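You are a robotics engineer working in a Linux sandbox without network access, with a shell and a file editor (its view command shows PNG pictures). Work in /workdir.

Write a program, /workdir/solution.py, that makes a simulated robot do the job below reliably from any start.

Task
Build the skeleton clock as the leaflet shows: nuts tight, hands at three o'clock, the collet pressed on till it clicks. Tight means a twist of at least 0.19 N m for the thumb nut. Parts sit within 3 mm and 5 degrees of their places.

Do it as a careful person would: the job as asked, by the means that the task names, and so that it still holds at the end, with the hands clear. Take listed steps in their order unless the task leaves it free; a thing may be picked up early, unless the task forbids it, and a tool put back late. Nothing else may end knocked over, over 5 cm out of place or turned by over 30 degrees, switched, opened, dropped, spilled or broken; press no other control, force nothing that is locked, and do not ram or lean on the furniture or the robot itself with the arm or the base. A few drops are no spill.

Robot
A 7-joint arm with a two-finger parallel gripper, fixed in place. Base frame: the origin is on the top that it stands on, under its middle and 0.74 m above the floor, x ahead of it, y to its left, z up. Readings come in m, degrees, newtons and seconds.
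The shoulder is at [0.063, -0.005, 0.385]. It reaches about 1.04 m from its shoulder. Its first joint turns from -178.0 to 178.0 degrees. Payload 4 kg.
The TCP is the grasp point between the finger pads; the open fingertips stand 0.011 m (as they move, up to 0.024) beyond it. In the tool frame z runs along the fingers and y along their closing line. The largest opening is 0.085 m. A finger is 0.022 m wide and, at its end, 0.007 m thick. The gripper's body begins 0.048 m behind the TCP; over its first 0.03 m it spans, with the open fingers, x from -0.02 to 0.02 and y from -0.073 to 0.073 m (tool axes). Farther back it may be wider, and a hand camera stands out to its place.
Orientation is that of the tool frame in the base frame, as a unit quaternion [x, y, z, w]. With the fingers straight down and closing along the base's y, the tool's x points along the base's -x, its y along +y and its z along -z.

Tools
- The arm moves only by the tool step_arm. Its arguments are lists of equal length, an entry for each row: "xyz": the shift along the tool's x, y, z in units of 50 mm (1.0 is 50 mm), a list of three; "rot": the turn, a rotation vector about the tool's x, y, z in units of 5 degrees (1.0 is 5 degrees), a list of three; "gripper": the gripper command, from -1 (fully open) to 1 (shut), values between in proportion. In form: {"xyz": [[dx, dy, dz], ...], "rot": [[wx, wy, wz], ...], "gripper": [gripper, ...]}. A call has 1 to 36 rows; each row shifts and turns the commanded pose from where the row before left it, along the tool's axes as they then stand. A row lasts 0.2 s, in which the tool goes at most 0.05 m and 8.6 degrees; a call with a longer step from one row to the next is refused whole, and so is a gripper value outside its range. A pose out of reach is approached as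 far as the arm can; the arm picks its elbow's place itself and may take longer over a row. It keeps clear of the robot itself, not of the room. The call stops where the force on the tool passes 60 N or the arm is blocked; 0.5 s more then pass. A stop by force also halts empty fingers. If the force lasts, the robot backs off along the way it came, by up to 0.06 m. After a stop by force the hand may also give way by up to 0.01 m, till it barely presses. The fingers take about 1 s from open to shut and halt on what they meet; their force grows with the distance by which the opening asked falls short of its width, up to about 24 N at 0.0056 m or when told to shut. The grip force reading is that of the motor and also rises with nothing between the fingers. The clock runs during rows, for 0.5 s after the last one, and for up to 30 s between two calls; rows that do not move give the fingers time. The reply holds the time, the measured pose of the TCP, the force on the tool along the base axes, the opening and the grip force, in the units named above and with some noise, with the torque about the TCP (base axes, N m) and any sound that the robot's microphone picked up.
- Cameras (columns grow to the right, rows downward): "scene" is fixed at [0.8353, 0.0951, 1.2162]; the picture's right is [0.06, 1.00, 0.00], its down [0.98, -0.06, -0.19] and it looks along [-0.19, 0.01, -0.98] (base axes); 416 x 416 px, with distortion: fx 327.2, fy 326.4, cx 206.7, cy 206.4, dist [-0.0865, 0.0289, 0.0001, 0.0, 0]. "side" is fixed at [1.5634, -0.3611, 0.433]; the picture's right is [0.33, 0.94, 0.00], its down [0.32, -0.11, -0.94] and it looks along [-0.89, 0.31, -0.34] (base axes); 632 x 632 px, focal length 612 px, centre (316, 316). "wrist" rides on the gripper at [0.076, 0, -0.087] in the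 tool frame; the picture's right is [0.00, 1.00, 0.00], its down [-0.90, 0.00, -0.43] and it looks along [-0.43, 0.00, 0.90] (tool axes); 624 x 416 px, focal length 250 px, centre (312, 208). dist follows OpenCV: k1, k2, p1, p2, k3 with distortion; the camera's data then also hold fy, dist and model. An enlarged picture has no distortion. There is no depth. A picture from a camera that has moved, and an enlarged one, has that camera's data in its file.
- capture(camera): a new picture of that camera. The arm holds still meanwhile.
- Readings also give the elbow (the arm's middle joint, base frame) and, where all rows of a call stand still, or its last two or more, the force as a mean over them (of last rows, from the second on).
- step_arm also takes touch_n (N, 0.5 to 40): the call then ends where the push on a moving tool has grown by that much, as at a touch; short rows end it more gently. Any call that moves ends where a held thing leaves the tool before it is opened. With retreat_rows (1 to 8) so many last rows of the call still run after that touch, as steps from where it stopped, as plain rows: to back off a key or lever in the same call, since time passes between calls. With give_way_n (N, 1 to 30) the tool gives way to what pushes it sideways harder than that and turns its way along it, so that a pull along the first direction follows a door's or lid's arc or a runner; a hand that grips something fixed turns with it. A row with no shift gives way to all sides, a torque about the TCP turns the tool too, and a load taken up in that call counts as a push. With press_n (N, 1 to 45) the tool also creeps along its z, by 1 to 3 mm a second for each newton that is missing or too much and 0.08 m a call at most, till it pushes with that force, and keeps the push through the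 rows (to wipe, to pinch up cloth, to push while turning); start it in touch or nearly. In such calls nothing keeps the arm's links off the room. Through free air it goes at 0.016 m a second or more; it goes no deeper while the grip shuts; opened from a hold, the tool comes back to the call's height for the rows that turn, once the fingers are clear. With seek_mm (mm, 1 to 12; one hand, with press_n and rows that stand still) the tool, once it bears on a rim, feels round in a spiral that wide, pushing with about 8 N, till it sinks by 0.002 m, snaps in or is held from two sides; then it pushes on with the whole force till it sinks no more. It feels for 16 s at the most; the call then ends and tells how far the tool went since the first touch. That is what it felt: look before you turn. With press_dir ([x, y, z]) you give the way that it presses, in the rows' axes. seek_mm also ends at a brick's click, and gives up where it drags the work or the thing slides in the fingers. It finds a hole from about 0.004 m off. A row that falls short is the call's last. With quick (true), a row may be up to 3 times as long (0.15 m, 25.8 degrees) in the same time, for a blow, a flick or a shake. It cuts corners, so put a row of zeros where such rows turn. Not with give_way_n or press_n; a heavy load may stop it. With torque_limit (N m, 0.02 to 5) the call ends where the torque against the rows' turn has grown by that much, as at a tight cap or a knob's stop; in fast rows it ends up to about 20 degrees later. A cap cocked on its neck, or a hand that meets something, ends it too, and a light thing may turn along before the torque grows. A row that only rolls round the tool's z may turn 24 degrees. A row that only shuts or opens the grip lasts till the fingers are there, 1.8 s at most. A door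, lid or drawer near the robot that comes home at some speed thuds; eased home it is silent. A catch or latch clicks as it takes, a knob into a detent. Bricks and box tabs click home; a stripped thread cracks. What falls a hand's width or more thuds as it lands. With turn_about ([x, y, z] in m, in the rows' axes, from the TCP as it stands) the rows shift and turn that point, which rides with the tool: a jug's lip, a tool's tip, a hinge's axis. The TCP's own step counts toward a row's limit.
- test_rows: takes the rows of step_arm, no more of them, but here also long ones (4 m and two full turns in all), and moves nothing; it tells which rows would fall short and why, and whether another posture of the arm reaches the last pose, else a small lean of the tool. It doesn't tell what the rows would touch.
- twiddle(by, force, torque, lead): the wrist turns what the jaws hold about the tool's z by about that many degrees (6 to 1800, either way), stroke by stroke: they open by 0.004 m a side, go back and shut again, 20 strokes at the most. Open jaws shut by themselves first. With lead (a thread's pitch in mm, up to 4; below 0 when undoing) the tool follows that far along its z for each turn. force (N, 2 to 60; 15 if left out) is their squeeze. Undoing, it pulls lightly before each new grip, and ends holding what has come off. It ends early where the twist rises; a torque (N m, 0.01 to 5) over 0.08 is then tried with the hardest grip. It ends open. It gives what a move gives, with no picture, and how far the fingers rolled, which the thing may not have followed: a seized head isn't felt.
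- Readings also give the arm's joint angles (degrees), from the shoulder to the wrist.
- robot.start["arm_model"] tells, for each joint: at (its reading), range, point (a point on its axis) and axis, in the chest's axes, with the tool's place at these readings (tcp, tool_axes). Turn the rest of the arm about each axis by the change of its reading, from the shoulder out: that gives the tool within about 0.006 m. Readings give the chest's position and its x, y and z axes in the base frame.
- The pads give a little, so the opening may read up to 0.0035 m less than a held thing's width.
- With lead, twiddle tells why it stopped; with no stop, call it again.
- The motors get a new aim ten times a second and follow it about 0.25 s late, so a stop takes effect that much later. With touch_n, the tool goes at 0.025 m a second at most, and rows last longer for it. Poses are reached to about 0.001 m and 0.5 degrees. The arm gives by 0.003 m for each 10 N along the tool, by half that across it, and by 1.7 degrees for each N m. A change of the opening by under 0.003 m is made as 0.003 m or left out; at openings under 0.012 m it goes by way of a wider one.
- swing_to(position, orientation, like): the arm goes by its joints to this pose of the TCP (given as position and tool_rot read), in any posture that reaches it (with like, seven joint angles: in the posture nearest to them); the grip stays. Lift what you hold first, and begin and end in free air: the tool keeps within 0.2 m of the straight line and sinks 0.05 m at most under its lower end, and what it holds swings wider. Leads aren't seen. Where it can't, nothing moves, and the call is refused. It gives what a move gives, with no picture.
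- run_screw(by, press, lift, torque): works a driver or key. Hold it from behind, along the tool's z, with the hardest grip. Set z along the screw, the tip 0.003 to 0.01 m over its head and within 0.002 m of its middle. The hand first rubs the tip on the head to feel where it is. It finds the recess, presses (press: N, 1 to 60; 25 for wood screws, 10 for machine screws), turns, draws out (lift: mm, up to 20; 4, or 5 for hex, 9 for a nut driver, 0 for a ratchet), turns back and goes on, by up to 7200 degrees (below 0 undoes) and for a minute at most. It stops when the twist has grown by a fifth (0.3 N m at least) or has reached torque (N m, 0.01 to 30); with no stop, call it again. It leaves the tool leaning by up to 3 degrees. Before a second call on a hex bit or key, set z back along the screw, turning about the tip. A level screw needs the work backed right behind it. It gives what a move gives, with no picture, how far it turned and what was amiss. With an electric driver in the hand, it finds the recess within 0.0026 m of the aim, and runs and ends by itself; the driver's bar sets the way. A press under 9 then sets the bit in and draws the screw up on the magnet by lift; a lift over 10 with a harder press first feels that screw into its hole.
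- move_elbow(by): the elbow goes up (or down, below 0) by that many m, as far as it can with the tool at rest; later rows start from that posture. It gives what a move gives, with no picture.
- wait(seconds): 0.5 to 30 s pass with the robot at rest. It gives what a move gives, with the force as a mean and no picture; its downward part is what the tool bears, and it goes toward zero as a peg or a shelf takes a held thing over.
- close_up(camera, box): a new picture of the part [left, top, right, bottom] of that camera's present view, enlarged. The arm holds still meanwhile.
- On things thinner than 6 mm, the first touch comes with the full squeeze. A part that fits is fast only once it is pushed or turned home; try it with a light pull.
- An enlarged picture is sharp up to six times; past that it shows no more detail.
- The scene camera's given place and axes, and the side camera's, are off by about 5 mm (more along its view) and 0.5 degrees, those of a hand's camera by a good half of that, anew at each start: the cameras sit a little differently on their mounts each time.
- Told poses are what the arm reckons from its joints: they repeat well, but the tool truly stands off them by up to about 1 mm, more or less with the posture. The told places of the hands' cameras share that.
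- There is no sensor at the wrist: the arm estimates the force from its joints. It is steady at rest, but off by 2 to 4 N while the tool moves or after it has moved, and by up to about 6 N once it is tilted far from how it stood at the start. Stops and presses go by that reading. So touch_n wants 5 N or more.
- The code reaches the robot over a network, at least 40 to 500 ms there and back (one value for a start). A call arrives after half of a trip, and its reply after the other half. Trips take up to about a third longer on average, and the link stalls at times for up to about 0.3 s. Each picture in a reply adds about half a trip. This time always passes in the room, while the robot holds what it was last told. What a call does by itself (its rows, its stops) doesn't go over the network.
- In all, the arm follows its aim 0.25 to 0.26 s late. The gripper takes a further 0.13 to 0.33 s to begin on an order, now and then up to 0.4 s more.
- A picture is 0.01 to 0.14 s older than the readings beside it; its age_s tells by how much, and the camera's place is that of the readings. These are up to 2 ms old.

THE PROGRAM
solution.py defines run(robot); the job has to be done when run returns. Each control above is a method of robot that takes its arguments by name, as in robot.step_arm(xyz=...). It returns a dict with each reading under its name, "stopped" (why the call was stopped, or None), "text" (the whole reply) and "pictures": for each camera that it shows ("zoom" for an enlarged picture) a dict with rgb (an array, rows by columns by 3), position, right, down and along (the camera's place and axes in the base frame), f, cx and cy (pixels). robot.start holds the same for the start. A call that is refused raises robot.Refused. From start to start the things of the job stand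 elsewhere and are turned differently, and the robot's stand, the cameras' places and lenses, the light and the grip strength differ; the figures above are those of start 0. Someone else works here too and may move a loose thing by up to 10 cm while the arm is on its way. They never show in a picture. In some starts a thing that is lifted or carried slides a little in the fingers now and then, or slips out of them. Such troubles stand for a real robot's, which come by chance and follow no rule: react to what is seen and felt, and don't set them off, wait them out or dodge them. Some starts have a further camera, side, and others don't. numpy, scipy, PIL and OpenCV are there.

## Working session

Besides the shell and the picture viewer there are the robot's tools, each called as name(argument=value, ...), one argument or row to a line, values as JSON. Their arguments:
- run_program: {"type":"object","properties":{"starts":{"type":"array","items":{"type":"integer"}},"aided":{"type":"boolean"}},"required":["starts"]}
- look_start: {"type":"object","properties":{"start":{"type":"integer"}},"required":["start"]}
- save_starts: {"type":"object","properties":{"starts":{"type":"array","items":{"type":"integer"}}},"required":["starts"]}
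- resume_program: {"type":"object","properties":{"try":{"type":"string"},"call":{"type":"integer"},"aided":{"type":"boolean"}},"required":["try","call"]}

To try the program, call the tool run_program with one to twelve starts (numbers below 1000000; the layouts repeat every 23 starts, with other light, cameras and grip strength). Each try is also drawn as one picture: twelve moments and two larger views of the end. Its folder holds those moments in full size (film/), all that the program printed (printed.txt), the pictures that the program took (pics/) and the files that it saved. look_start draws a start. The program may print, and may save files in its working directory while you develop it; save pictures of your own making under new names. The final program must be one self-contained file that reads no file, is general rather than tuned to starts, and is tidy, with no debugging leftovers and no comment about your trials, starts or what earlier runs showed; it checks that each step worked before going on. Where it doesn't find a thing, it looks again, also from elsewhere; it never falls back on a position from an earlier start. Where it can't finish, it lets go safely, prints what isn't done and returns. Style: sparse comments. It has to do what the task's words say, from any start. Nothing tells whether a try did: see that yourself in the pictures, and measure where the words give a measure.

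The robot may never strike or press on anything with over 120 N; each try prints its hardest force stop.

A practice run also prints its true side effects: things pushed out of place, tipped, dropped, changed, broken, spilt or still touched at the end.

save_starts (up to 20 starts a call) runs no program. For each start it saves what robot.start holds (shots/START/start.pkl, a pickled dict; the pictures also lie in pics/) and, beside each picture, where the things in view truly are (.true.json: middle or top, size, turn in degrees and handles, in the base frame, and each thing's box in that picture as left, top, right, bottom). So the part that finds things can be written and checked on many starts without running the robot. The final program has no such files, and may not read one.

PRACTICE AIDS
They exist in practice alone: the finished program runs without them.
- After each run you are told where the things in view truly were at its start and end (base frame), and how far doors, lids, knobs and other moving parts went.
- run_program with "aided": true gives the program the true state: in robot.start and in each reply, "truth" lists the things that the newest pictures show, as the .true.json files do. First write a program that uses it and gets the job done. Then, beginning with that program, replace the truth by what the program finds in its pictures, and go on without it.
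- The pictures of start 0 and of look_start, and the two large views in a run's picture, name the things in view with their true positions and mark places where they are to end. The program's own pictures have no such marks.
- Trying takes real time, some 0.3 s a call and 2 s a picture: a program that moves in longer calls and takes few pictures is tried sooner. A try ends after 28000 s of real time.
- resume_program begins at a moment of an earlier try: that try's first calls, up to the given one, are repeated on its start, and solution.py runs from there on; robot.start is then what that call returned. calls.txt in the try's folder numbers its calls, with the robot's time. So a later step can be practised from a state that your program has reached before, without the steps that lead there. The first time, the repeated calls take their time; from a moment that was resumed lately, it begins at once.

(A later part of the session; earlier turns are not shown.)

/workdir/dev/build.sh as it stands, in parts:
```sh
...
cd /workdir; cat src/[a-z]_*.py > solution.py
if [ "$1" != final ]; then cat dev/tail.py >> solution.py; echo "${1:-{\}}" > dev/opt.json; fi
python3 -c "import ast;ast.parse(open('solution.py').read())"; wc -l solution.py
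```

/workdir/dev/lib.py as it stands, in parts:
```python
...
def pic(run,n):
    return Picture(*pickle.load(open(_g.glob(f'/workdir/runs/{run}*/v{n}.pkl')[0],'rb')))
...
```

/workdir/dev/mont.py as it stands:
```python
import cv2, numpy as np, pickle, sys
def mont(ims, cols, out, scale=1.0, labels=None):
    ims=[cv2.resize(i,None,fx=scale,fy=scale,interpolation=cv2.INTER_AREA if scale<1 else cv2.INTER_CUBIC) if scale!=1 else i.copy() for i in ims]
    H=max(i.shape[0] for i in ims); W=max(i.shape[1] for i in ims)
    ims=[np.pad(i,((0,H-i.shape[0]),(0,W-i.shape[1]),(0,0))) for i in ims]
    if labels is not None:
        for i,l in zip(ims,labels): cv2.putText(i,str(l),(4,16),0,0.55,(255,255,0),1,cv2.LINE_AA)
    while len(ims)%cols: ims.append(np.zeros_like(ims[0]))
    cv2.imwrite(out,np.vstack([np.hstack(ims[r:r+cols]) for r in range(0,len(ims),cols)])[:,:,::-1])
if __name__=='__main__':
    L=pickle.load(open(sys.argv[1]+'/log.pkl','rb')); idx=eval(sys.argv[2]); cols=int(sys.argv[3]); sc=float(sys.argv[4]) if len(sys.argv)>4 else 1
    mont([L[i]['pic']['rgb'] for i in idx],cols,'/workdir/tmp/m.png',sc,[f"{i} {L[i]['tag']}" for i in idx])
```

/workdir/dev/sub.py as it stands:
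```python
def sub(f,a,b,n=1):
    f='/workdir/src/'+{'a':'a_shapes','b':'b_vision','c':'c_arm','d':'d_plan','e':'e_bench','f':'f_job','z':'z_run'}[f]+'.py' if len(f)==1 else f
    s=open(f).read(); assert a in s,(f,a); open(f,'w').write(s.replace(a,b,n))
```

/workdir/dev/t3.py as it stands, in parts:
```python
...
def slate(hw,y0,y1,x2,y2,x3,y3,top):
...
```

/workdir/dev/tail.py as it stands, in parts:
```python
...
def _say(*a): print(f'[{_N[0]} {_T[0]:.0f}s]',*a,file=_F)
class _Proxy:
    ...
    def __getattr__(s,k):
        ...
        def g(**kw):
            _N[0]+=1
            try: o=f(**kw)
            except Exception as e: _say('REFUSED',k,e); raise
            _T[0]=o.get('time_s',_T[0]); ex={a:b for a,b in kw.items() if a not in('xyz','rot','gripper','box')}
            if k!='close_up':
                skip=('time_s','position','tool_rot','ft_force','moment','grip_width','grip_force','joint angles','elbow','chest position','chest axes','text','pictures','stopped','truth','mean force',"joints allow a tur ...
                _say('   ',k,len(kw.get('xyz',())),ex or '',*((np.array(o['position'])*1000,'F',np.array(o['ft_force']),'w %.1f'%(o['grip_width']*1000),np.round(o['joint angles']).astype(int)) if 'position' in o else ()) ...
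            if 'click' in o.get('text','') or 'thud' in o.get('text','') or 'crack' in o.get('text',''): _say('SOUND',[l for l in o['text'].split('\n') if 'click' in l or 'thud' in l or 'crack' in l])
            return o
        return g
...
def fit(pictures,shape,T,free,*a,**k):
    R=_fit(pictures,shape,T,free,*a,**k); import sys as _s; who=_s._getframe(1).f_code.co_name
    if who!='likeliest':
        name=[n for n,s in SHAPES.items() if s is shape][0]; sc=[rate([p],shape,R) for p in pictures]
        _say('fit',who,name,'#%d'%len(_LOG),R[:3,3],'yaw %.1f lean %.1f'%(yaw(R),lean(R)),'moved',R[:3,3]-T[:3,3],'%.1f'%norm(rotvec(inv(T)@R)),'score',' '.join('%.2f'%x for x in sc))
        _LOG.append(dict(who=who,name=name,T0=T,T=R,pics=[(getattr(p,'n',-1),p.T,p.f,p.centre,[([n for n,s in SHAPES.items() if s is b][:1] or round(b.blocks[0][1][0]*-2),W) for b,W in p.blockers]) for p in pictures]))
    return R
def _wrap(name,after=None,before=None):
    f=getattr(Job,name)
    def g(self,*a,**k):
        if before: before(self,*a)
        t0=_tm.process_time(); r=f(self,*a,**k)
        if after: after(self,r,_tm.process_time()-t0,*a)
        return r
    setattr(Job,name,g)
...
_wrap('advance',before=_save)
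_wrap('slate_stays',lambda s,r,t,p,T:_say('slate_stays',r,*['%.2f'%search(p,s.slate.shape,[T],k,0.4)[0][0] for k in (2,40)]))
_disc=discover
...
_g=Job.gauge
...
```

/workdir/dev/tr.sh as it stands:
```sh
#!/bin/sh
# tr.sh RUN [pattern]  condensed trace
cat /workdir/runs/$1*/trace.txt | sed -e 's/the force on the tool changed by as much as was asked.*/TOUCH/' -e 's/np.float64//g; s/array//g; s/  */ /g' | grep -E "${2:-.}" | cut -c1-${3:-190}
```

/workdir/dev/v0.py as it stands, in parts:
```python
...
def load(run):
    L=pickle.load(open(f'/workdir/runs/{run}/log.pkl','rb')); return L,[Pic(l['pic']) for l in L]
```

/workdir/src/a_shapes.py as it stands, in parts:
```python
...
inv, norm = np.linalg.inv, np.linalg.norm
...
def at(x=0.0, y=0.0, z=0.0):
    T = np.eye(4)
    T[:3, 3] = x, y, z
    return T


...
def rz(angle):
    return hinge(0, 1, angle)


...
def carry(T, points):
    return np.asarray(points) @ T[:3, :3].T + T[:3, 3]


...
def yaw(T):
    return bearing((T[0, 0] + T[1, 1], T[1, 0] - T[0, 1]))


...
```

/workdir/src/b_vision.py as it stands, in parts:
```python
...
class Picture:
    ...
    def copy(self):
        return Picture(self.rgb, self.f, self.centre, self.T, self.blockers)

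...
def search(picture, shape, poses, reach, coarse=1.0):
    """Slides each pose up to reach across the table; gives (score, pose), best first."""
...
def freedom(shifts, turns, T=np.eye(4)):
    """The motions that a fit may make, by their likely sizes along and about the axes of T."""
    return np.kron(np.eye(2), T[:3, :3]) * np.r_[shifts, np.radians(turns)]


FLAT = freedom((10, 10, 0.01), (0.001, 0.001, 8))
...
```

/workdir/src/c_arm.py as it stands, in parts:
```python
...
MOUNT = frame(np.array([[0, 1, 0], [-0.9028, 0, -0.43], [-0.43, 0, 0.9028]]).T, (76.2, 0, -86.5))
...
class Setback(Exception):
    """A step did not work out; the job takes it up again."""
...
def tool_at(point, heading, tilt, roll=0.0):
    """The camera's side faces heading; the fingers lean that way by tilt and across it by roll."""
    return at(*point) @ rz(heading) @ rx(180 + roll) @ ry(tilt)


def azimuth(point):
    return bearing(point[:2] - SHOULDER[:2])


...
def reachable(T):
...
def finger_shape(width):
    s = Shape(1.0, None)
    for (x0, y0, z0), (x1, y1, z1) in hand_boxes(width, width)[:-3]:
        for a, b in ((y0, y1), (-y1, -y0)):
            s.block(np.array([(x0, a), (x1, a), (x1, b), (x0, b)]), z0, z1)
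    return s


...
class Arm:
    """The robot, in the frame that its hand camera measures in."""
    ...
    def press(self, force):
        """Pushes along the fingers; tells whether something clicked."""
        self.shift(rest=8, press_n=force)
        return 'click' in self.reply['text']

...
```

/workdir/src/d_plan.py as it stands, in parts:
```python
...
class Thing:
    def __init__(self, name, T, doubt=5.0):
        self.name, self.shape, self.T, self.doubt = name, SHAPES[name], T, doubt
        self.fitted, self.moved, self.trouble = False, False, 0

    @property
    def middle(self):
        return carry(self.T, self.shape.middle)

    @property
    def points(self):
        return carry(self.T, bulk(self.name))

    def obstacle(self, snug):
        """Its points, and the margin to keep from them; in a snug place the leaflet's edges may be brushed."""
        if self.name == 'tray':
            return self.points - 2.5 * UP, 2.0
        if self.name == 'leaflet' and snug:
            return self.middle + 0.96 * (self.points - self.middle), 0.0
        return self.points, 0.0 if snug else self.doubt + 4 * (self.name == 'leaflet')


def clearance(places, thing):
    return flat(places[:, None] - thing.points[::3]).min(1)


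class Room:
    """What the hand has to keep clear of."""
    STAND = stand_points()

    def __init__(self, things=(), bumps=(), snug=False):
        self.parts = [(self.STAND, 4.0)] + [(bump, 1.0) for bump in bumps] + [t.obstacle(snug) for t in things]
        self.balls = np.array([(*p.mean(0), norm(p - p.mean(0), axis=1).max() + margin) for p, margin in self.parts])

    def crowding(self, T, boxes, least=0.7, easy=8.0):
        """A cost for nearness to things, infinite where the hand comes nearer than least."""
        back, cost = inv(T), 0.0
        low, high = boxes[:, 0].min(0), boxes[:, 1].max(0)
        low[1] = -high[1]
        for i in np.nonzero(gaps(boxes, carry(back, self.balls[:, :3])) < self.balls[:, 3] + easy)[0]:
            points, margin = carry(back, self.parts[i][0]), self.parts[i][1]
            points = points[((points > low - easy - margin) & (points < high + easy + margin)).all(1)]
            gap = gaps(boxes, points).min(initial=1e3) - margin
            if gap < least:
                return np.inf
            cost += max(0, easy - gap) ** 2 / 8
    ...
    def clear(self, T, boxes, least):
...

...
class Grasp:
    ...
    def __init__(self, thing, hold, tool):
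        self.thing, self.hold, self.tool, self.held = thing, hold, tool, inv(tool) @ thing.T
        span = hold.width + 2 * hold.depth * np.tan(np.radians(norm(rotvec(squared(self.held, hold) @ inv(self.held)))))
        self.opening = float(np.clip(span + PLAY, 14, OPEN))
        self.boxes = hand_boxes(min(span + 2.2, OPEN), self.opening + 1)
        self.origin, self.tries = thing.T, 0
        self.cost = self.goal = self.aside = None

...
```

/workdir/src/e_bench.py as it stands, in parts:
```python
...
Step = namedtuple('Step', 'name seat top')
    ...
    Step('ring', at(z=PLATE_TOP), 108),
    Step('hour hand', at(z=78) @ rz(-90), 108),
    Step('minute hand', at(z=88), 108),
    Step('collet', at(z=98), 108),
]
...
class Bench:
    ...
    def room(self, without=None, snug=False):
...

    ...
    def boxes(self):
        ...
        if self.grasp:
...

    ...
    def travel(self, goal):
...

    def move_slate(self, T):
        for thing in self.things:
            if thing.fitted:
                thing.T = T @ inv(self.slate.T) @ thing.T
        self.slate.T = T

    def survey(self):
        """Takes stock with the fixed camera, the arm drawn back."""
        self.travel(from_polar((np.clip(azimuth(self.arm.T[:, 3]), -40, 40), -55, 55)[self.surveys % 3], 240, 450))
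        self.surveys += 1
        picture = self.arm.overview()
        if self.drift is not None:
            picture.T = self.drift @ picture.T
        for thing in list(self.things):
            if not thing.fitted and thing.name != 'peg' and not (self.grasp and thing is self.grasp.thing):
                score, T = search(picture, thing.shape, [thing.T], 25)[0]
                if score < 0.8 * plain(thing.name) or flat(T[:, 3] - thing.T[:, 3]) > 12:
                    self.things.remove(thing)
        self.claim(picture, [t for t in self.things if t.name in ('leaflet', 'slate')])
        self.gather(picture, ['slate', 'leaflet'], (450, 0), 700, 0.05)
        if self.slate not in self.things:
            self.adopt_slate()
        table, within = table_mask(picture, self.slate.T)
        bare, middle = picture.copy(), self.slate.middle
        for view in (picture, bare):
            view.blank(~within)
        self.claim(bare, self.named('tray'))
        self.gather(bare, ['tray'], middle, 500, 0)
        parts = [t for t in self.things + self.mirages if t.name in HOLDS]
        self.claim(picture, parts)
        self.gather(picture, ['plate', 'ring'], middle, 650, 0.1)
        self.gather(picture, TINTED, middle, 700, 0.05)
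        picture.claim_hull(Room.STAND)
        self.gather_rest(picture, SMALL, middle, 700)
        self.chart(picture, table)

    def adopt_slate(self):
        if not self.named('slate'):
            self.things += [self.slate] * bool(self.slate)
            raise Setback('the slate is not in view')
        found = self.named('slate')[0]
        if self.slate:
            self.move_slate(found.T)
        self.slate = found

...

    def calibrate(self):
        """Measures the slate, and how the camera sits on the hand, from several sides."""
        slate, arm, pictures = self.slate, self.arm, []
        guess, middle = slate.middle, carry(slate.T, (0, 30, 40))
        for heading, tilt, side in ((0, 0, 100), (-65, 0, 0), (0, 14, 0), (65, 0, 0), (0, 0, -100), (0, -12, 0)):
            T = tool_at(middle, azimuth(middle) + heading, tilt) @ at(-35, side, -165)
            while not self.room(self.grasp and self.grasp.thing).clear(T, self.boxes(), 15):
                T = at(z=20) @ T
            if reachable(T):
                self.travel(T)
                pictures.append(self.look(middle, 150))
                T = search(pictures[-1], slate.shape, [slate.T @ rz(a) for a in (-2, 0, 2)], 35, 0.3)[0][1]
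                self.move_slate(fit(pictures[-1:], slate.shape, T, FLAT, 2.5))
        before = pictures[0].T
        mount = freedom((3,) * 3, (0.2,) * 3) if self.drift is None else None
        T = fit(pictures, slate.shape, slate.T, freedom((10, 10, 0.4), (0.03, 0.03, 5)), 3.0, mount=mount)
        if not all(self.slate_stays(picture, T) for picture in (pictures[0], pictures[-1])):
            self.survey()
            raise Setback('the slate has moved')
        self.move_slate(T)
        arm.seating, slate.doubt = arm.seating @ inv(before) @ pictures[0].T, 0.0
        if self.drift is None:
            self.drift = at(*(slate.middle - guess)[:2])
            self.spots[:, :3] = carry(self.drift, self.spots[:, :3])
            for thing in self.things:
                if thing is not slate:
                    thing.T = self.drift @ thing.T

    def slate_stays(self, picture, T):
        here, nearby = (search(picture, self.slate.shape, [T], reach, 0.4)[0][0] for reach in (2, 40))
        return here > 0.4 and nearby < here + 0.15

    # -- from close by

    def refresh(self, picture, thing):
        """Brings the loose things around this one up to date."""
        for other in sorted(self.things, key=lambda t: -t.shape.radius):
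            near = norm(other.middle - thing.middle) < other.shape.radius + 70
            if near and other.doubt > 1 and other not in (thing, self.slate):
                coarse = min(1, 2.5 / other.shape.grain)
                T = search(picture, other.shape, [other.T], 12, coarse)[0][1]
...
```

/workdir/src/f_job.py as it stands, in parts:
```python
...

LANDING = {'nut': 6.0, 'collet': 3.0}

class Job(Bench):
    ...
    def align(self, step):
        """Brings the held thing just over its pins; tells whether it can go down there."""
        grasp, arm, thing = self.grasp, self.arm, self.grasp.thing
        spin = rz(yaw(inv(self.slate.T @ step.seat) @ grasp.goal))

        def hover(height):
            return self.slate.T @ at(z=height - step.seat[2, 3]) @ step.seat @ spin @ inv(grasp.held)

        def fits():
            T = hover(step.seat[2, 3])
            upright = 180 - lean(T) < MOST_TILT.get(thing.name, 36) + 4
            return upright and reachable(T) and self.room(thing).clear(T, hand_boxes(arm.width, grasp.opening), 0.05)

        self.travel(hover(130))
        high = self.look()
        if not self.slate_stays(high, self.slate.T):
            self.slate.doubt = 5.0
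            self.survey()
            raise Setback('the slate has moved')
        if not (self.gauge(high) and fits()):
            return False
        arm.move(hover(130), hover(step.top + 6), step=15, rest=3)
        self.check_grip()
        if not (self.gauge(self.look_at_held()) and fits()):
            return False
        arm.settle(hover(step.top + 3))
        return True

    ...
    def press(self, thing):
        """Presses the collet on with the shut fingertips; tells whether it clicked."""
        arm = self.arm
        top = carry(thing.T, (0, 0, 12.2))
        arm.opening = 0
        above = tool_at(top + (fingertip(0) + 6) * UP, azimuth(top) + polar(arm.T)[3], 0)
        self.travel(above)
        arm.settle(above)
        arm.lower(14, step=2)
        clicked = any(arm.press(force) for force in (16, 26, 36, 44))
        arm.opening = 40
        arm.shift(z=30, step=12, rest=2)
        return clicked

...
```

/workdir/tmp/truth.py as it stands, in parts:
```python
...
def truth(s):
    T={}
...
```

View /workdir/tmp/m.png

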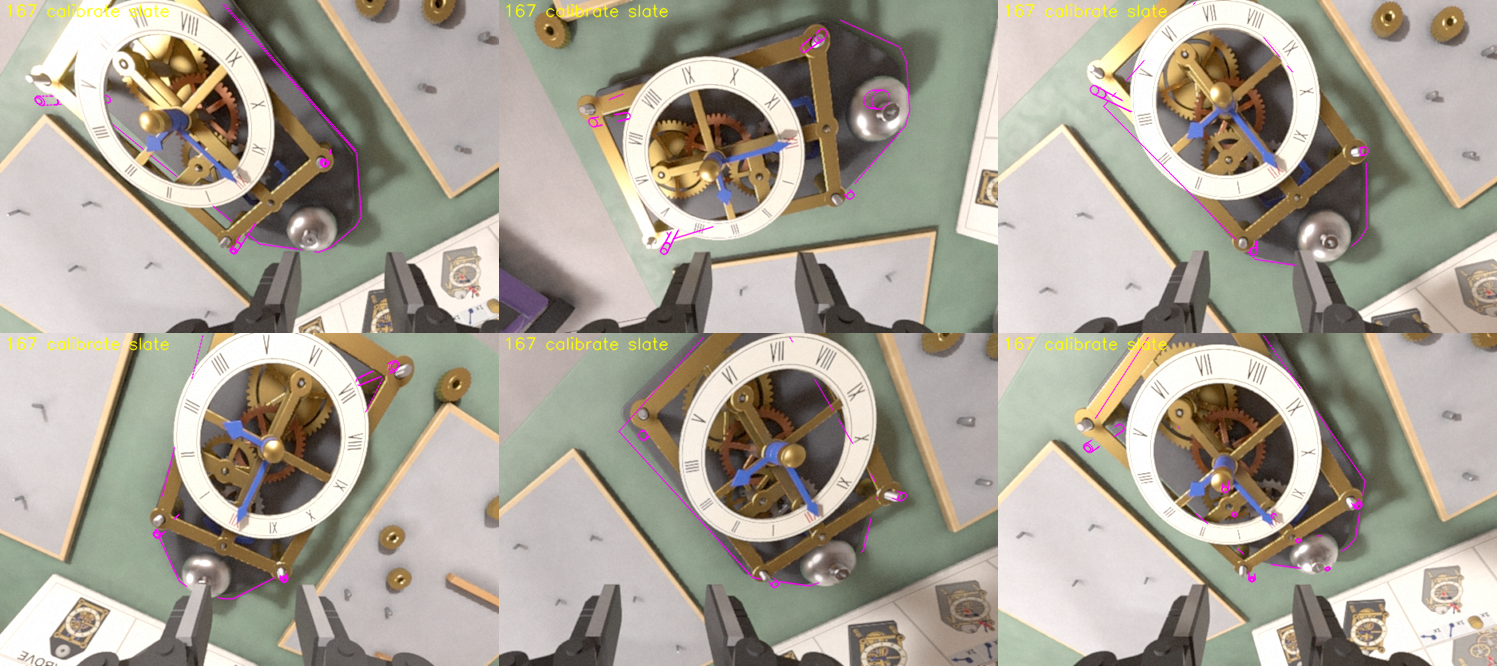

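```bash
cd /workdir && python3 - <<'E'
exec(open('dev/sub.py').read())
s=open('src/e_bench.py').read()
a=s.index('    def calibrate(self):'); b=s.index('    # -- from close by')
s=s[:a]+'''    @property
    def landmark(self):
        """The piece of the clock that shows best where it stands."""
        return next((t for t in self.things if t.name == 'plate' and t.fitted), self.slate)

    def move_clock(self, shift):
        for thing in self.things:
            if thing.fitted or thing is self.slate:
                thing.T = shift @ thing.T

    def clock_stays(self, picture, T):
        here, nearby = (search(picture, self.landmark.shape, [T], reach, 0.4)[0][0] for reach in (2, 40))
        return here > 0.4 and nearby < here + 0.15

    def calibrate(self):
        """Measures where the clock stands, and how the camera sits on the hand, from several sides."""
        mark, arm, pictures = self.landmark, self.arm, []
        middle = carry(self.slate.T, (0, 30, 40))
        for heading, tilt, side in ((0, 0, 100), (-65, 0, 0), (0, 14, 0), (65, 0, 0), (0, 0, -100), (0, -12, 0)):
            T = tool_at(middle, azimuth(middle) + heading, tilt) @ at(-35, side, -165)
            while not self.room(self.grasp and self.grasp.thing).clear(T, self.boxes(), 15):
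                T = at(z=20) @ T
            if reachable(T):
                self.travel(T)
                pictures.append(self.look(middle, 150))
        turns, before = [mark.T @ rz(a) for a in (-2, 0, 2)], pictures[0].T
        starts = [mark.T] + [search(picture, mark.shape, turns, 35, 0.3)[0][1] for picture in pictures]
        T = max((fit(pictures, mark.shape, T, FLAT, 2.5, 1.2) for T in starts), key=partial(rate, pictures, mark.shape))
        mount = freedom((3,) * 3, (0.2,) * 3) if self.drift is None else None
        T = fit(pictures, mark.shape, T, freedom((10, 10, 0.4), (0.03, 0.03, 5)), 3.0, mount=mount)
        if sum(self.clock_stays(picture, T) for picture in pictures) < len(pictures) - 1:
            self.slate.doubt = 5.0
            self.survey()
            raise Setback('the slate has moved')
        guess = mark.middle
        self.move_clock(T @ inv(mark.T))
        arm.seating, self.slate.doubt = arm.seating @ inv(before) @ pictures[0].T, 0.0
        if self.drift is None:
            self.drift = at(*(mark.middle - guess)[:2])
            self.spots[:, :3] = carry(self.drift, self.spots[:, :3])
            for thing in self.things:
                if thing is not mark:
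                    thing.T = self.drift @ thing.T

'''+s[b:]
a=s.index('    def move_slate('); b=s.index('    def survey(')
s=s[:a]+s[b:]
open('src/e_bench.py','w').write(s)
sub('e',"""            if not thing.fitted and thing.name != 'peg' and not (self.grasp and thing is self.grasp.thing):
""","""            settled = thing.fitted or thing.name == 'peg' or thing is self.slate and thing.doubt < 5
            if not settled and not (self.grasp and thing is self.grasp.thing):
""")
sub('e',"""            self.move_slate(found.T)
""","""            self.move_clock(found.T @ inv(self.slate.T))
""")
sub('f',"""        if not self.slate_stays(high, self.slate.T):
            self.slate.doubt = 5.0
            self.survey()
            raise Setback('the slate has moved')
""","""        if not grasp.doubted and not self.clock_stays(high, self.landmark.T):
            grasp.doubted, self.slate.doubt = True, 1.0
            raise Setback('the slate seems to have moved')
""")
sub('d',"self.origin, self.tries = thing.T, 0","self.origin, self.tries, self.doubted = thing.T, 0, False")
sub('c',"return 'click' in self.reply['text']","return any(sound in str(self.reply.get('heard')) for sound in ('click', 'snap'))")
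sub('e',"Step('collet', at(z=98), 108)","Step('collet', at(z=99.5), 108)")
sub('e',"Step('hour hand', at(z=78) @ rz(-90), 108)","Step('hour hand', at(z=78.5) @ rz(-90), 108)")
sub('e',"Step('minute hand', at(z=88), 108)","Step('minute hand', at(z=88), 108)")
sub('f',"'collet': 3.0","'collet': 1.7")
sub('f',"(16, 26, 36, 44)","(16, 26, 36)")
sub('dev/tail.py',"""_wrap('slate_stays',lambda s,r,t,p,T:_say('slate_stays',r,*['%.2f'%search(p,s.slate.shape,[T],k,0.4)[0][0] for k in (2,40)]))""","""_wrap('clock_stays',lambda s,r,t,p,T:_say('clock_stays',r,*['%.2f'%search(p,s.landmark.shape,[T],k,0.4)[0][0] for k in (2,40)]))""")
sub('dev/tail.py',"""            if 'click' in o.get('text','') or 'thud' in o.get('text','') or 'crack' in o.get('text',''): _say('SOUND',[l for l in o['text'].split('\\n') if 'click' in l or 'thud' in l or 'crack' in l])""","""            if o.get('heard'): _say('SOUND',o['heard'])""")
E
cat >> dev/lib.py <<'E'
from types import SimpleNamespace as NS
def loadjob(run,n):
    st=pickle.load(open(_g.glob(f'/workdir/runs/{run}*/state_{n}.pkl')[0],'rb')); job=Job.__new__(Job); a=st.pop('arm'); job.__dict__.update(st); job.arm=Arm.__new__(Arm); job.arm.__dict__.update(a)
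    def mk(d): t=Thing(d['name'],d['T']); t.__dict__.update(d); return t
    job.things=[mk(d) for d in st['things']]; job.mirages=[mk(d) for d in st['mirages']]; job.slate=job.things[st['slate']]; return job
E
cat > tmp/a.py <<'E'
exec(open('/workdir/dev/lib.py').read())
j=loadjob('024',379); old=j.slate.T.copy(); print(old[:3,3],yaw(old))
for d in ((0,0,0),(8,-12,1.5)):
    j=loadjob('024',379); j.move_clock(at(*d[:2])@j.slate.T@rz(d[2])@inv(j.slate.T)); it=iter((381,383,385,387,389,391))
    def look(point,half):
        p=pic('024',next(it)); p.blockers=[(finger_shape(40),p.T@inv(MOUNT))]+[(t.shape,t.T) for t in j.things if t.fitted or t is j.slate]; return p
    j.travel=lambda T:None; j.look=look; t=time.time(); j.calibrate(); print(j.slate.T[:3,3],yaw(j.slate.T),time.time()-t)
for n in (325,364):
    p=pic('024',n); p.blockers=[(finger_shape(14),p.T@inv(MOUNT))]+[(t.shape,t.T) for t in j.things if t.fitted or t is j.slate]
    print([search(p,j.landmark.shape,[j.landmark.T],k,0.4)[0][0] for k in (2,40)])
E
python3 tmp/a.py
```

```text
[521.54  67.68  -0.4 ] 135.41667637189735
[521.57  66.83  -0.55] 135.5221695762524 5.08456015586853
[521.58  66.89  -0.56] 135.5314998417541 6.579107999801636
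[0.7120460271835327, 0.7120460271835327]
[0.7630749940872192, 0.7630749940872192]
```

```bash
cd /workdir && dev/tr.sh 024_start17 'fit (triangulate|confirm) (ring|hour|minute|collet|plate|bell)' 150 | cut -d' ' -f1,4- | head -44; python3 - <<'E'
import sys; sys.path[:0]=['/workdir/dev']
from truth import truth
for t in truth(17): print(t['name'],t['foot_top_z'],t.get('size'))
E
```

```text
[232 triangulate plate #5 [ 685. -234. 20.8] yaw 135.2 lean 0.2 moved [-0.3 0.3 -1.9] 0.2 score 1.01 1.00 1.00
[232 triangulate plate #6 [ 685. -234.1 20.8] yaw 135.2 lean 0.0 moved [-0. -0.1 0. ] 0.0 score 1.01 1.00 1.00
[247 confirm plate #15 [522. 68.2 64.5] yaw 135.6 lean 0.4 moved [ 0. -0.2 0.5] 0.3 score 0.98
[247 confirm plate #16 [521.8 68. 64.5] yaw 135.6 lean 0.3 moved [0.3 0.2 0.9] 0.3 score 0.98
[247 confirm plate #17 [521.6 67.7 64.4] yaw 135.7 lean 0.2 moved [ 0.2 -0. -2.2] 0.3 score 0.97
[247 confirm plate #18 [521.4 67.6 64.8] yaw 135.8 lean 0.6 moved [-0. -0.1 -4.8] 0.7 score 0.97
[251 triangulate bell #29 [ 817. -146.4 9. ] yaw -0.0 lean 0.3 moved [ 0.3 -0.3 -0.5] 0.3 score 0.76 0.79
[251 triangulate bell #30 [ 817. -146.6 8.9] yaw 0.0 lean 0.0 moved [-0. -0.1 -0.1] 0.0 score 0.75 0.79
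[251 triangulate bell #31 [ 825.8 -129. 44.7] yaw -4.9 lean 127.8 moved [ 0.1 -0.1 0.5] 2.9 score 0.53 0.29
[251 triangulate bell #32 [ 818.1 -144.3 17.9] yaw 25.9 lean 162.4 moved [ 0.2 -0.3 -1.4] 5.4 score 0.68 0.47
[251 triangulate bell #33 [ 818.7 -145. 13.6] yaw -40.5 lean 130.6 moved [-0.4 0.1 -0.5] 2.8 score 0.66 0.32
[251 triangulate bell #34 [ 820. -144.8 17.9] yaw -25.2 lean 167.1 moved [-0.1 -1.1 -0.6] 2.3 score 0.62 0.39
[251 triangulate bell #35 [ 817.9 -146.8 16.8] yaw 16.8 lean 164.6 moved [-0.4 -0.8 -1.8] 1.8 score 0.55 0.59
[253 triangulate bell #36 [ 817.1 -146.7 8.8] yaw 0.0 lean 0.6 moved [ 0.2 -0.7 -0.4] 0.6 score 0.73 0.78 0.78
[253 triangulate bell #37 [ 817.1 -146.5 8.9] yaw -0.0 lean 0.0 moved [-0. 0.2 0. ] 0.0 score 0.74 0.78 0.78
[271 confirm bell #46 [423.6 -32.1 36.7] yaw 0.1 lean 0.4 moved [0.2 0.1 1.1] 0.2 score 0.84
[271 confirm bell #47 [423.6 -32.1 36.6] yaw 0.1 lean 0.3 moved [ 0.3 -0.1 1.1] 0.2 score 0.84
[271 confirm bell #48 [423.6 -32.1 36.7] yaw 0.1 lean 0.3 moved [ 0.3 -0.1 -1.8] 0.2 score 0.84
[271 confirm bell #49 [422.5 -31.8 38.7] yaw -0.0 lean 0.7 moved [-0.7 0.2 -2.8] 0.8 score 0.73
[275 triangulate ring #51 [173.6 245.8 8.9] yaw -8.0 lean 0.2 moved [-0.3 -0.3 -0.1] 0.2 score 1.27 1.20
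[275 triangulate ring #52 [173.6 245.8 8.9] yaw -8.0 lean 0.0 moved [ 0. -0. -0.] 0.0 score 1.27 1.19
[294 confirm ring #61 [521.6 67.7 68.9] yaw 135.2 lean 0.4 moved [-0.1 0. 0.1] 0.3 score 1.13
[294 confirm ring #62 [521.6 67.7 68.9] yaw 135.2 lean 0.3 moved [ 0.2 -0. 1.3] 0.3 score 1.13
[294 confirm ring #63 [521.6 67.7 68.9] yaw 135.2 lean 0.3 moved [ 0.2 -0. -1.7] 0.3 score 1.13
[294 confirm ring #64 [521.5 67.9 70.2] yaw 135.1 lean 1.1 moved [ 0.1 0.2 -3.4] 1.2 score 1.11
[298 triangulate hour hand #68 [384.8 345.1 8.8] yaw 131.8 lean 0.6 moved [ 0.1 -0.2 0.2] 0.6 score 1.19 1.18
[298 triangulate hour hand #69 [384.8 345.2 8.8] yaw 132.0 lean 0.0 moved [-0. 0. -0.] 0.1 score 1.19 1.18
[312 confirm hour hand #78 [521.9 67.6 79. ] yaw 44.9 lean 0.2 moved [ 0.2 -0.2 0.8] 0.4 score 1.06
[312 confirm hour hand #79 [521.7 67.6 78.8] yaw 45.0 lean 0.2 moved [ 0.3 -0.1 1.2] 0.4 score 1.06
[312 confirm hour hand #80 [521.8 67.6 78.9] yaw 45.0 lean 0.2 moved [ 0.4 -0.1 -1.7] 0.4 score 1.06
[312 confirm hour hand #81 [521.4 67.8 82.6] yaw 44.1 lean 0.2 moved [-0. 0. -1.] 1.1 score 0.61
[316 triangulate minute hand #85 [293.1 383.6 8.4] yaw 131.2 lean 0.9 moved [ 0.2 -0.1 0.4] 0.9 score 1.21 1.20
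[316 triangulate minute hand #86 [293.1 383.5 8.4] yaw 131.1 lean 0.0 moved [ 0. -0.1 -0. ] 0.1 score 1.22 1.20
[333 confirm minute hand #95 [521.4 67.8 87.2] yaw 135.8 lean 0.8 moved [ 0.2 -0.2 -0.7] 0.8 score 0.98
[333 confirm minute hand #96 [521.4 67.8 87.2] yaw 135.8 lean 0.7 moved [-0.1 0.1 -0.4] 0.8 score 0.98
[333 confirm minute hand #97 [521.4 67.8 89.4] yaw 136.1 lean 0.4 moved [-0. 0.1 -1.2] 0.8 score 0.92
[333 confirm minute hand #98 [521.6 67.9 90.2] yaw 136.2 lean 0.3 moved [ 0.1 0.1 -3.4] 0.8 score 0.88
[337 triangulate collet #111 [796. -95.9 9.4] yaw -0.0 lean 0.5 moved [ 0.2 -0.4 0.3] 0.5 score 1.15 1.10
[337 triangulate collet #112 [796. -95.8 9.4] yaw -0.0 lean 0.0 moved [-0. 0.1 0. ] 0.0 score 1.14 1.10
[337 triangulate collet #113 [796. -95.9 9.4] yaw -0.4 lean 0.6 moved [0.5 1.2 0.4] 9.0 score 1.15 1.10
[337 triangulate collet #114 [796. -95.8 9.4] yaw -0.4 lean 0.0 moved [-0. 0.1 0. ] 0.0 score 1.14 1.10
[337 triangulate collet #115 [796.3 -93.4 21.4] yaw -22.0 lean 146.4 moved [-0. -0.4 1.5] 2.3 score 0.90 0.81
[337 triangulate collet #116 [796.1 -96.1 18.3] yaw 105.3 lean 177.9 moved [ 0.2 -0. -0.6] 7.9 score 1.07 0.94
[337 triangulate collet #117 [796. -95.9 9.4] yaw 0.9 lean 0.6 moved [0.4 0.9 0.3] 7.3 score 1.15 1.10Traceback (most recent call last):
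  File "<stdin>", line 2, in <module>
ModuleNotFoundError: No module named 'truth'
```

run_program(
  starts=[23,24,25,29,33,36,38,41],
)

```text
start 23: the program ran to its end; ended at 840 s after 416 calls; force stops 0; side effects: none; picture: runs/025_start23/film.png
truly, at the start (base frame, m): slate clock back middle [0.554, -0.021, 0.054], turned -50.0 degrees; clock pillar middle [0.584, -0.439, 0.024], turned -165.0 degrees; clock pillar middle [0.649, -0.196, 0.033], turned 81.0 degrees; clock pillar middle [0.581, -0.276, 0.033], turned 97.0 degrees; clock pillar middle [0.742, -0.115, 0.033], turned 7.0 degrees; spring barrel middle [0.331, 0.027, 0.033], turned 135.0 degrees; large copper gear middle [0.398, 0.094, 0.033], turned 135.0 degrees; small brass gear middle [0.478, 0.144, 0.033], turned -124.0 degrees; steel escape gear middle [0.343, 0.392, 0.024], turned -3.0 degrees; pallet anchor middle [0.383, 0.192, 0.033], turned 135.0 degrees; pierced clock plate middle [0.75, -0.307, 0.023], turned 135.0 degrees; clock bell middle [0.989, -0.285, 0.014], turned 8.0 degrees; chapter ring middle [0.247, 0.149, 0.015], turned 135.0 degrees; hour hand middle [0.437, 0.222, 0.014], turned -154.0 degrees; minute hand middle [0.319, 0.291, 0.014], turned 135.0 degrees; thumb nut middle [0.732, -0.176, 0.015], turned -45.0 degrees
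truly, at the end (base frame, m): slate clock back middle [0.554, -0.021, 0.054], turned -50.0 degrees; clock pillar middle [0.503, -0.14, 0.04], turned -155.0 degrees; clock pillar middle [0.633, -0.032, 0.04], turned 76.0 degrees; clock pillar middle [0.427, -0.051, 0.04], turned 107.0 degrees; clock pillar middle [0.558, 0.058, 0.04], turned 17.0 degrees; spring barrel middle [0.492, -0.073, 0.04], turned 97.0 degrees; large copper gear middle [0.526, -0.045, 0.04], turned 126.0 degrees; small brass gear middle [0.565, -0.043, 0.04], turned -133.0 degrees; steel escape gear middle [0.568, -0.01, 0.04], turned 8.0 degrees; pallet anchor middle [0.589, 0.008, 0.04], turned -50.0 degrees; pierced clock plate middle [0.531, -0.042, 0.066], turned -50.0 degrees; clock bell middle [0.633, 0.045, 0.05], turned 12.0 degrees; chapter ring middle [0.526, -0.045, 0.074], turned -50.0 degrees; hour hand middle [0.536, -0.057, 0.084], turned -140.0 degrees; minute hand middle [0.546, -0.027, 0.092], turned -49.0 degrees; thumb nut middle [0.732, -0.176, 0.015], turned -45.0 degrees
Not done: collet

start 24: the program ran to its end; ended at 353 s after 182 calls; force stops 0; side effects: none; picture: runs/025_start24/film.png
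truly, at the start (base frame, m): slate clock back middle [0.526, -0.082, 0.054], turned -127.0 degrees; clock pillar middle [0.193, -0.105, 0.024], turned 7.0 degrees; clock pillar middle [0.351, -0.113, 0.033], turned -127.0 degrees; clock pillar middle [0.294, -0.059, 0.033], turned -130.0 degrees; clock pillar middle [0.443, -0.24, 0.033], turned 42.0 degrees; spring barrel middle [0.594, 0.167, 0.033], turned 47.0 degrees; large copper gear middle [0.645, 0.085, 0.033], turned 114.0 degrees; small brass gear middle [0.721, 0.032, 0.033], turned 47.0 degrees; steel escape gear middle [0.76, -0.076, 0.015], turned -85.0 degrees; pallet anchor middle [0.785, 0.063, 0.033], turned 137.0 degrees; pierced clock plate middle [0.258, -0.255, 0.023], turned 45.0 degrees; clock bell middle [0.349, -0.391, 0.023], turned 45.0 degrees; chapter ring middle [0.713, 0.254, 0.015], turned 47.0 degrees; hour hand middle [0.872, 0.055, 0.005], turned 98.0 degrees; minute hand middle [0.857, 0.186, 0.014], turned 47.0 degrees; thumb nut middle [0.39, -0.237, 0.015], turned -135.0 degrees
truly, at the end (base frame, m): slate clock back middle [0.526, -0.082, 0.054], turned -127.0 degrees; clock pillar middle [0.398, -0.058, 0.04], turned 17.0 degrees; clock pillar middle [0.533, -0.161, 0.04], turned -104.0 degrees; clock pillar middle [0.469, 0.035, 0.04], turned -122.0 degrees; clock pillar middle [0.604, -0.068, 0.04], turned 50.0 degrees; spring barrel middle [0.462, -0.033, 0.04], turned 38.0 degrees; large copper gear middle [0.497, -0.059, 0.04], turned 95.0 degrees; small brass gear middle [0.507, -0.097, 0.04], turned 22.0 degrees; steel escape gear middle [0.76, -0.076, 0.015], turned -85.0 degrees; pallet anchor middle [0.785, 0.063, 0.033], turned 137.0 degrees; pierced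 clock plate middle [0.258, -0.255, 0.023], turned 45.0 degrees; clock bell middle [0.349, -0.391, 0.023], turned 45.0 degrees; chapter ring middle [0.713, 0.254, 0.015], turned 47.0 degrees; hour hand middle [0.872, 0.055, 0.005], turned 98.0 degrees; minute hand middle [0.857, 0.186, 0.014], turned 47.0 degrees; thumb nut middle [0.39, -0.237, 0.015], turned -135.0 degrees
k(s,*a); _keep(p); _say('    look p%d f %.0f'%(p.n,p.f)); return p
  File "solution.py", line 932, in look
    size = np.clip(half * view.f / max(view.depth(point), 30), 42, 208) * np.array([1.5, 1])
                   ~~~~~^~~~~~~~
TypeError: unsupported operand type(s) for *: 'NoneType' and 'int'

start 25: the program ran to its end; ended at 506 s after 229 calls; force stops 0; side effects: none; picture: runs/025_start25/film.png
truly, at the start (base frame, m): slate clock back middle [0.459, -0.101, 0.054], turned 44.0 degrees; clock pillar middle [0.15, -0.133, 0.024], turned 97.0 degrees; clock pillar middle [0.273, -0.207, 0.033], turned 107.0 degrees; clock pillar middle [0.163, -0.079, 0.024], turned -7.0 degrees; clock pillar middle [0.343, -0.185, 0.033], turned 48.0 degrees; spring barrel middle [0.557, 0.129, 0.033], turned 45.0 degrees; large copper gear middle [0.653, 0.01, 0.033], turned -138.0 degrees; small brass gear middle [0.808, 0.077, 0.033], turned 150.0 degrees; steel escape gear middle [0.534, -0.009, 0.024], turned -49.0 degrees; pallet anchor middle [0.743, 0.041, 0.033], turned 174.0 degrees; pierced clock plate middle [0.232, -0.308, 0.023], turned 48.0 degrees; clock bell middle [0.329, -0.439, 0.023], turned 48.0 degrees; chapter ring middle [0.685, 0.247, 0.015], turned 84.0 degrees; hour hand middle [0.772, -0.024, 0.014], turned 113.0 degrees; minute hand middle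 [0.821, 0.141, 0.014], turned 45.0 degrees; thumb nut middle [0.351, -0.244, 0.015], turned 132.0 degrees
truly, at the end (base frame, m): slate clock back middle [0.459, -0.101, 0.054], turned 44.0 degrees; clock pillar middle [0.498, -0.225, 0.04], turned 97.0 degrees; clock pillar middle [0.463, -0.022, 0.04], turned 136.0 degrees; clock pillar middle [0.582, -0.144, 0.04], turned -21.0 degrees; clock pillar middle [0.38, -0.103, 0.04], turned 77.0 degrees; spring barrel middle [0.514, -0.159, 0.04], turned 14.0 degrees; large copper gear middle [0.484, -0.127, 0.04], turned -144.0 degrees; small brass gear middle [0.48, -0.089, 0.04], turned 114.0 degrees; steel escape gear middle [0.446, -0.088, 0.04], turned 16.0 degrees; pallet anchor middle [0.427, -0.069, 0.04], turned 44.0 degrees; pierced clock plate middle [0.232, -0.308, 0.023], turned 48.0 degrees; clock bell middle [0.329, -0.439, 0.023], turned 48.0 degrees; chapter ring middle [0.685, 0.247, 0.015], turned 84.0 degrees; hour hand middle [0.772, -0.024, 0.014], turned 113.0 degrees; minute hand middle [0.821, 0.141, 0.014], turned 45.0 degrees; thumb nut middle [0.351, -0.244, 0.015], turned 132.0 degrees
Not done: plate, bell, ring, hour hand, minute hand, collet

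start 29: the program ran to its end; ended at 800 s after 396 calls; force stops 0; side effects: none; picture: runs/025_start29/film.png
truly, at the start (base frame, m): slate clock back middle [0.453, -0.022, 0.054], turned 45.0 degrees; clock pillar middle [0.183, -0.049, 0.024], turned -30.0 degrees; clock pillar middle [0.268, -0.112, 0.033], turned -178.0 degrees; clock pillar middle [0.291, -0.053, 0.033], turned 45.0 degrees; clock pillar middle [0.31, -0.097, 0.033], turned -16.0 degrees; spring barrel middle [0.557, 0.2, 0.033], turned 45.0 degrees; large copper gear middle [0.654, 0.111, 0.033], turned -51.0 degrees; small brass gear middle [0.751, 0.089, 0.033], turned 75.0 degrees; steel escape gear middle [0.496, 0.123, 0.024], turned -133.0 degrees; pallet anchor middle [0.728, 0.194, 0.033], turned -155.0 degrees; pierced clock plate middle [0.223, -0.22, 0.023], turned 45.0 degrees; clock bell middle [0.313, -0.356, 0.023], turned 45.0 degrees; chapter ring middle [0.668, 0.308, 0.015], turned 149.0 degrees; hour hand middle [0.855, 0.124, 0.014], turned 135.0 degrees; minute hand middle [0.821, 0.211, 0.014], turned 45.0 degrees; thumb nut middle [0.351, -0.177, 0.015], turned 41.0 degrees
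truly, at the end (base frame, m): slate clock back middle [0.454, -0.022, 0.054], turned 45.0 degrees; clock pillar middle [0.578, -0.063, 0.04], turned -16.0 degrees; clock pillar middle [0.496, -0.145, 0.04], turned -178.0 degrees; clock pillar middle [0.375, -0.026, 0.04], turned 45.0 degrees; clock pillar middle [0.456, 0.056, 0.04], turned 29.0 degrees; spring barrel middle [0.511, -0.079, 0.04], turned 31.0 degrees; large copper gear middle [0.48, -0.048, 0.04], turned -56.0 degrees; small brass gear middle [0.475, -0.009, 0.04], turned 57.0 degrees; steel escape gear middle [0.441, -0.009, 0.04], turned -130.0 degrees; pallet anchor middle [0.421, 0.01, 0.04], turned 45.0 degrees; pierced clock plate middle [0.477, -0.044, 0.066], turned 45.0 degrees; clock bell middle [0.379, 0.05, 0.05], turned 90.0 degrees; chapter ring middle [0.48, -0.048, 0.074], turned 46.0 degrees; hour hand middle [0.49, -0.037, 0.084], turned -44.0 degrees; minute hand middle [0.461, -0.029, 0.093], turned 46.0 degrees; thumb nut middle [0.351, -0.177, 0.015], turned 41.0 degrees

start 33: the program ran to its end; ended at 875 s after 379 calls; force stops 0; side effects: none; picture: runs/025_start33/film.png
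truly, at the start (base frame, m): slate clock back middle [0.54, -0.097, 0.054], turned 51.0 degrees; clock pillar middle [0.219, -0.168, 0.033], turned 134.0 degrees; clock pillar middle [0.26, -0.209, 0.033], turned 22.0 degrees; clock pillar middle [0.318, -0.147, 0.033], turned 38.0 degrees; clock pillar middle [0.363, -0.329, 0.033], turned -47.0 degrees; spring barrel middle [0.56, 0.134, 0.033], turned 44.0 degrees; large copper gear middle [0.626, 0.066, 0.033], turned 44.0 degrees; small brass gear middle [0.682, -0.006, 0.033], turned 44.0 degrees; steel escape gear middle [0.753, -0.042, 0.033], turned 72.0 degrees; pallet anchor middle [0.782, 0.099, 0.033], turned -121.0 degrees; pierced clock plate middle [0.221, -0.296, 0.023], turned 47.0 degrees; clock bell middle [0.316, -0.429, 0.023], turned 47.0 degrees; chapter ring middle [0.693, 0.255, 0.015], turned -122.0 degrees; hour hand middle [0.844, 0.036, 0.013], turned 69.0 degrees; minute hand middle [0.824, 0.142, 0.014], turned 44.0 degrees; thumb nut middle [0.352, -0.274, 0.015], turned -133.0 degrees
truly, at the end (base frame, m): slate clock back middle [0.54, -0.097, 0.054], turned 51.0 degrees; clock pillar middle [0.667, -0.127, 0.04], turned 154.0 degrees; clock pillar middle [0.535, -0.019, 0.04], turned 73.0 degrees; clock pillar middle [0.461, -0.108, 0.04], turned 58.0 degrees; clock pillar middle [0.593, -0.216, 0.04], turned -42.0 degrees; spring barrel middle [0.602, -0.149, 0.04], turned 21.0 degrees; large copper gear middle [0.568, -0.121, 0.04], turned 36.0 degrees; small brass gear middle [0.56, -0.083, 0.04], turned 21.0 degrees; steel escape gear middle [0.526, -0.086, 0.04], turned 76.0 degrees; pallet anchor middle [0.504, -0.069, 0.04], turned 51.0 degrees; pierced clock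 plate middle [0.564, -0.118, 0.066], turned 51.0 degrees; clock bell middle [0.46, -0.032, 0.05], turned 83.0 degrees; chapter ring middle [0.568, -0.12, 0.074], turned 51.0 degrees; hour hand middle [0.578, -0.109, 0.084], turned -40.0 degrees; minute hand middle [0.548, -0.104, 0.093], turned 51.0 degrees; thumb nut middle [0.352, -0.274, 0.015], turned -133.0 degrees

start 36: the program ran to its end; ended at 299 s after 149 calls; force stops 0; side effects: none; picture: runs/025_start36/film.png
truly, at the start (base frame, m): slate clock back middle [0.515, -0.034, 0.054], turned 45.0 degrees; clock pillar middle [0.221, -0.086, 0.008], turned 46.0 degrees; clock pillar middle [0.412, -0.278, 0.033], turned 170.0 degrees; clock pillar middle [0.281, -0.088, 0.033], turned -145.0 degrees; clock pillar middle [0.317, -0.123, 0.033], turned -134.0 degrees; spring barrel middle [0.593, 0.164, 0.033], turned 45.0 degrees; large copper gear middle [0.66, 0.097, 0.033], turned 45.0 degrees; small brass gear middle [0.74, 0.009, 0.033], turned -156.0 degrees; steel escape gear middle [0.909, 0.253, 0.024], turned 61.0 degrees; pallet anchor middle [0.788, 0.145, 0.033], turned 118.0 degrees; pierced clock plate middle [0.258, -0.255, 0.023], turned 45.0 degrees; clock bell middle [0.641, -0.175, 0.014], turned 67.0 degrees; chapter ring middle [0.714, 0.248, 0.015], turned 45.0 degrees; hour hand middle [0.897, 0.077, 0.007], turned -143.0 degrees; minute hand middle [0.857, 0.176, 0.014], turned 45.0 degrees; thumb nut middle [0.39, -0.237, 0.015], turned -135.0 degrees
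truly, at the end (base frame, m): slate clock back middle [0.515, -0.034, 0.054], turned 45.0 degrees; clock pillar middle [0.638, -0.075, 0.04], turned -158.0 degrees; clock pillar middle [0.556, -0.158, 0.04], turned 170.0 degrees; clock pillar middle [0.518, 0.044, 0.04], turned -100.0 degrees; clock pillar middle [0.436, -0.038, 0.04], turned -104.0 degrees; spring barrel middle [0.596, 0.115, 0.033], turned 40.0 degrees; large copper gear middle [0.66, 0.097, 0.033], turned 45.0 degrees; small brass gear middle [0.74, 0.009, 0.033], turned -156.0 degrees; steel escape gear middle [0.909, 0.253, 0.024], turned 61.0 degrees; pallet anchor middle [0.788, 0.145, 0.033], turned 118.0 degrees; pierced clock plate middle [0.258, -0.255, 0.023], turned 45.0 degrees; clock bell middle [0.641, -0.175, 0.014], turned 67.0 degrees; chapter ring middle [0.714, 0.248, 0.015], turned 45.0 degrees; hour hand middle [0.897, 0.077, 0.007], turned -143.0 degrees; minute hand middle [0.857, 0.176, 0.014], turned 45.0 degrees; thumb nut middle [0.39, -0.237, 0.015], turned -135.0 degrees
k(s,*a); _keep(p); _say('    look p%d f %.0f'%(p.n,p.f)); return p
  File "solution.py", line 932, in look
    size = np.clip(half * view.f / max(view.depth(point), 30), 42, 208) * np.array([1.5, 1])
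                   ~~~~~^~~~~~~~
TypeError: unsupported operand type(s) for *: 'NoneType' and 'int'

start 38: the program ran to its end; ended at 884 s after 334 calls; force stops 0; side effects: none; picture: runs/025_start38/film.png
truly, at the start (base frame, m): slate clock back middle [0.586, 0.037, 0.054], turned 45.0 degrees; clock pillar middle [0.354, -0.06, 0.033], turned 45.0 degrees; clock pillar middle [0.463, -0.255, 0.033], turned 126.0 degrees; clock pillar middle [0.38, 0.011, 0.033], turned 113.0 degrees; clock pillar middle [0.423, -0.044, 0.033], turned 49.0 degrees; spring barrel middle [0.663, 0.235, 0.033], turned 45.0 degrees; large copper gear middle [0.73, 0.168, 0.033], turned 45.0 degrees; small brass gear middle [0.787, 0.097, 0.033], turned 45.0 degrees; steel escape gear middle [0.636, 0.149, 0.024], turned 46.0 degrees; pallet anchor middle [0.839, 0.198, 0.033], turned -87.0 degrees; pierced clock plate middle [0.329, -0.184, 0.023], turned 45.0 degrees; clock bell middle [0.223, -0.278, 0.014], turned -103.0 degrees; chapter ring middle [0.785, 0.318, 0.015], turned 45.0 degrees; hour hand middle [0.975, 0.128, 0.005], turned -72.0 degrees; minute hand middle [0.927, 0.247, 0.014], turned 45.0 degrees; thumb nut middle [0.477, -0.157, 0.015], turned 106.0 degrees
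truly, at the end (base frame, m): slate clock back middle [0.586, 0.036, 0.054], turned 45.0 degrees; clock pillar middle [0.71, -0.006, 0.04], turned 76.0 degrees; clock pillar middle [0.628, -0.087, 0.04], turned 143.0 degrees; clock pillar middle [0.59, 0.116, 0.04], turned 113.0 degrees; clock pillar middle [0.507, 0.033, 0.04], turned 82.0 degrees; spring barrel middle [0.643, -0.021, 0.04], turned 30.0 degrees; large copper gear middle [0.612, 0.01, 0.04], turned 28.0 degrees; small brass gear middle [0.608, 0.049, 0.04], turned 8.0 degrees; steel escape gear middle [0.597, 0.337, 0.024], turned 62.0 degrees; pallet anchor middle [0.839, 0.197, 0.033], turned -87.0 degrees; pierced clock plate middle [0.329, -0.184, 0.023], turned 45.0 degrees; clock bell middle [0.223, -0.278, 0.014], turned -103.0 degrees; chapter ring middle [0.785, 0.318, 0.015], turned 45.0 degrees; hour hand middle [0.975, 0.128, 0.005], turned -72.0 degrees; minute hand middle [0.927, 0.246, 0.014], turned 45.0 degrees; thumb nut middle [0.477, -0.157, 0.015], turned 106.0 degrees
Not done: escape gear, anchor, plate, bell, ring, hour hand, minute hand, collet

start 41: the program ran to its end; ended at 499 s after 256 calls; force stops 0; side effects: none; picture: runs/025_start41/film.png
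truly, at the start (base frame, m): slate clock back middle [0.596, -0.128, 0.054], turned -152.0 degrees; clock pillar middle [0.246, -0.088, 0.024], turned 63.0 degrees; clock pillar middle [0.406, -0.342, 0.033], turned 38.0 degrees; clock pillar middle [0.361, -0.124, 0.033], turned 45.0 degrees; clock pillar middle [0.491, -0.281, 0.033], turned -175.0 degrees; spring barrel middle [0.628, 0.129, 0.033], turned 45.0 degrees; large copper gear middle [0.695, 0.062, 0.033], turned 45.0 degrees; small brass gear middle [0.752, -0.009, 0.033], turned 45.0 degrees; steel escape gear middle [0.965, 0.194, 0.024], turned 158.0 degrees; pallet anchor middle [0.793, 0.077, 0.033], turned 45.0 degrees; pierced clock plate middle [0.294, -0.291, 0.023], turned 45.0 degrees; clock bell middle [0.198, -0.455, 0.014], turned 14.0 degrees; chapter ring middle [0.749, 0.212, 0.015], turned 45.0 degrees; hour hand middle [0.917, -0.012, 0.005], turned -55.0 degrees; minute hand middle [0.892, 0.141, 0.014], turned 45.0 degrees; thumb nut middle [0.425, -0.272, 0.015], turned -135.0 degrees
truly, at the end (base frame, m): slate clock back middle [0.596, -0.128, 0.054], turned -152.0 degrees; clock pillar middle [0.593, 0.002, 0.04], turned 136.0 degrees; clock pillar middle [0.49, -0.052, 0.04], turned 66.0 degrees; clock pillar middle [0.57, -0.203, 0.04], turned 28.0 degrees; clock pillar middle [0.673, -0.148, 0.04], turned -163.0 degrees; spring barrel middle [0.558, -0.057, 0.04], turned 27.0 degrees; large copper gear middle [0.579, -0.096, 0.04], turned 27.0 degrees; small brass gear middle [0.572, -0.134, 0.04], turned -2.0 degrees; steel escape gear middle [0.605, -0.144, 0.04], turned 156.0 degrees; pallet anchor middle [0.617, -0.168, 0.04], turned -152.0 degrees; pierced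 clock plate middle [0.582, -0.1, 0.066], turned -152.0 degrees; clock bell middle [0.17, -0.515, 0.014], turned 16.0 degrees; chapter ring middle [0.749, 0.212, 0.015], turned 45.0 degrees; hour hand middle [0.917, -0.012, 0.005], turned -55.0 degrees; minute hand middle [0.892, 0.141, 0.014], turned 45.0 degrees; thumb nut middle [0.425, -0.272, 0.015], turned -135.0 degrees
k(s,*a); _keep(p); _say('    look p%d f %.0f'%(p.n,p.f)); return p
  File "solution.py", line 932, in look
    size = np.clip(half * view.f / max(view.depth(point), 30), 42, 208) * np.array([1.5, 1])
                   ~~~~~^~~~~~~~
TypeError: unsupported operand type(s) for *: 'NoneType' and 'int'
```

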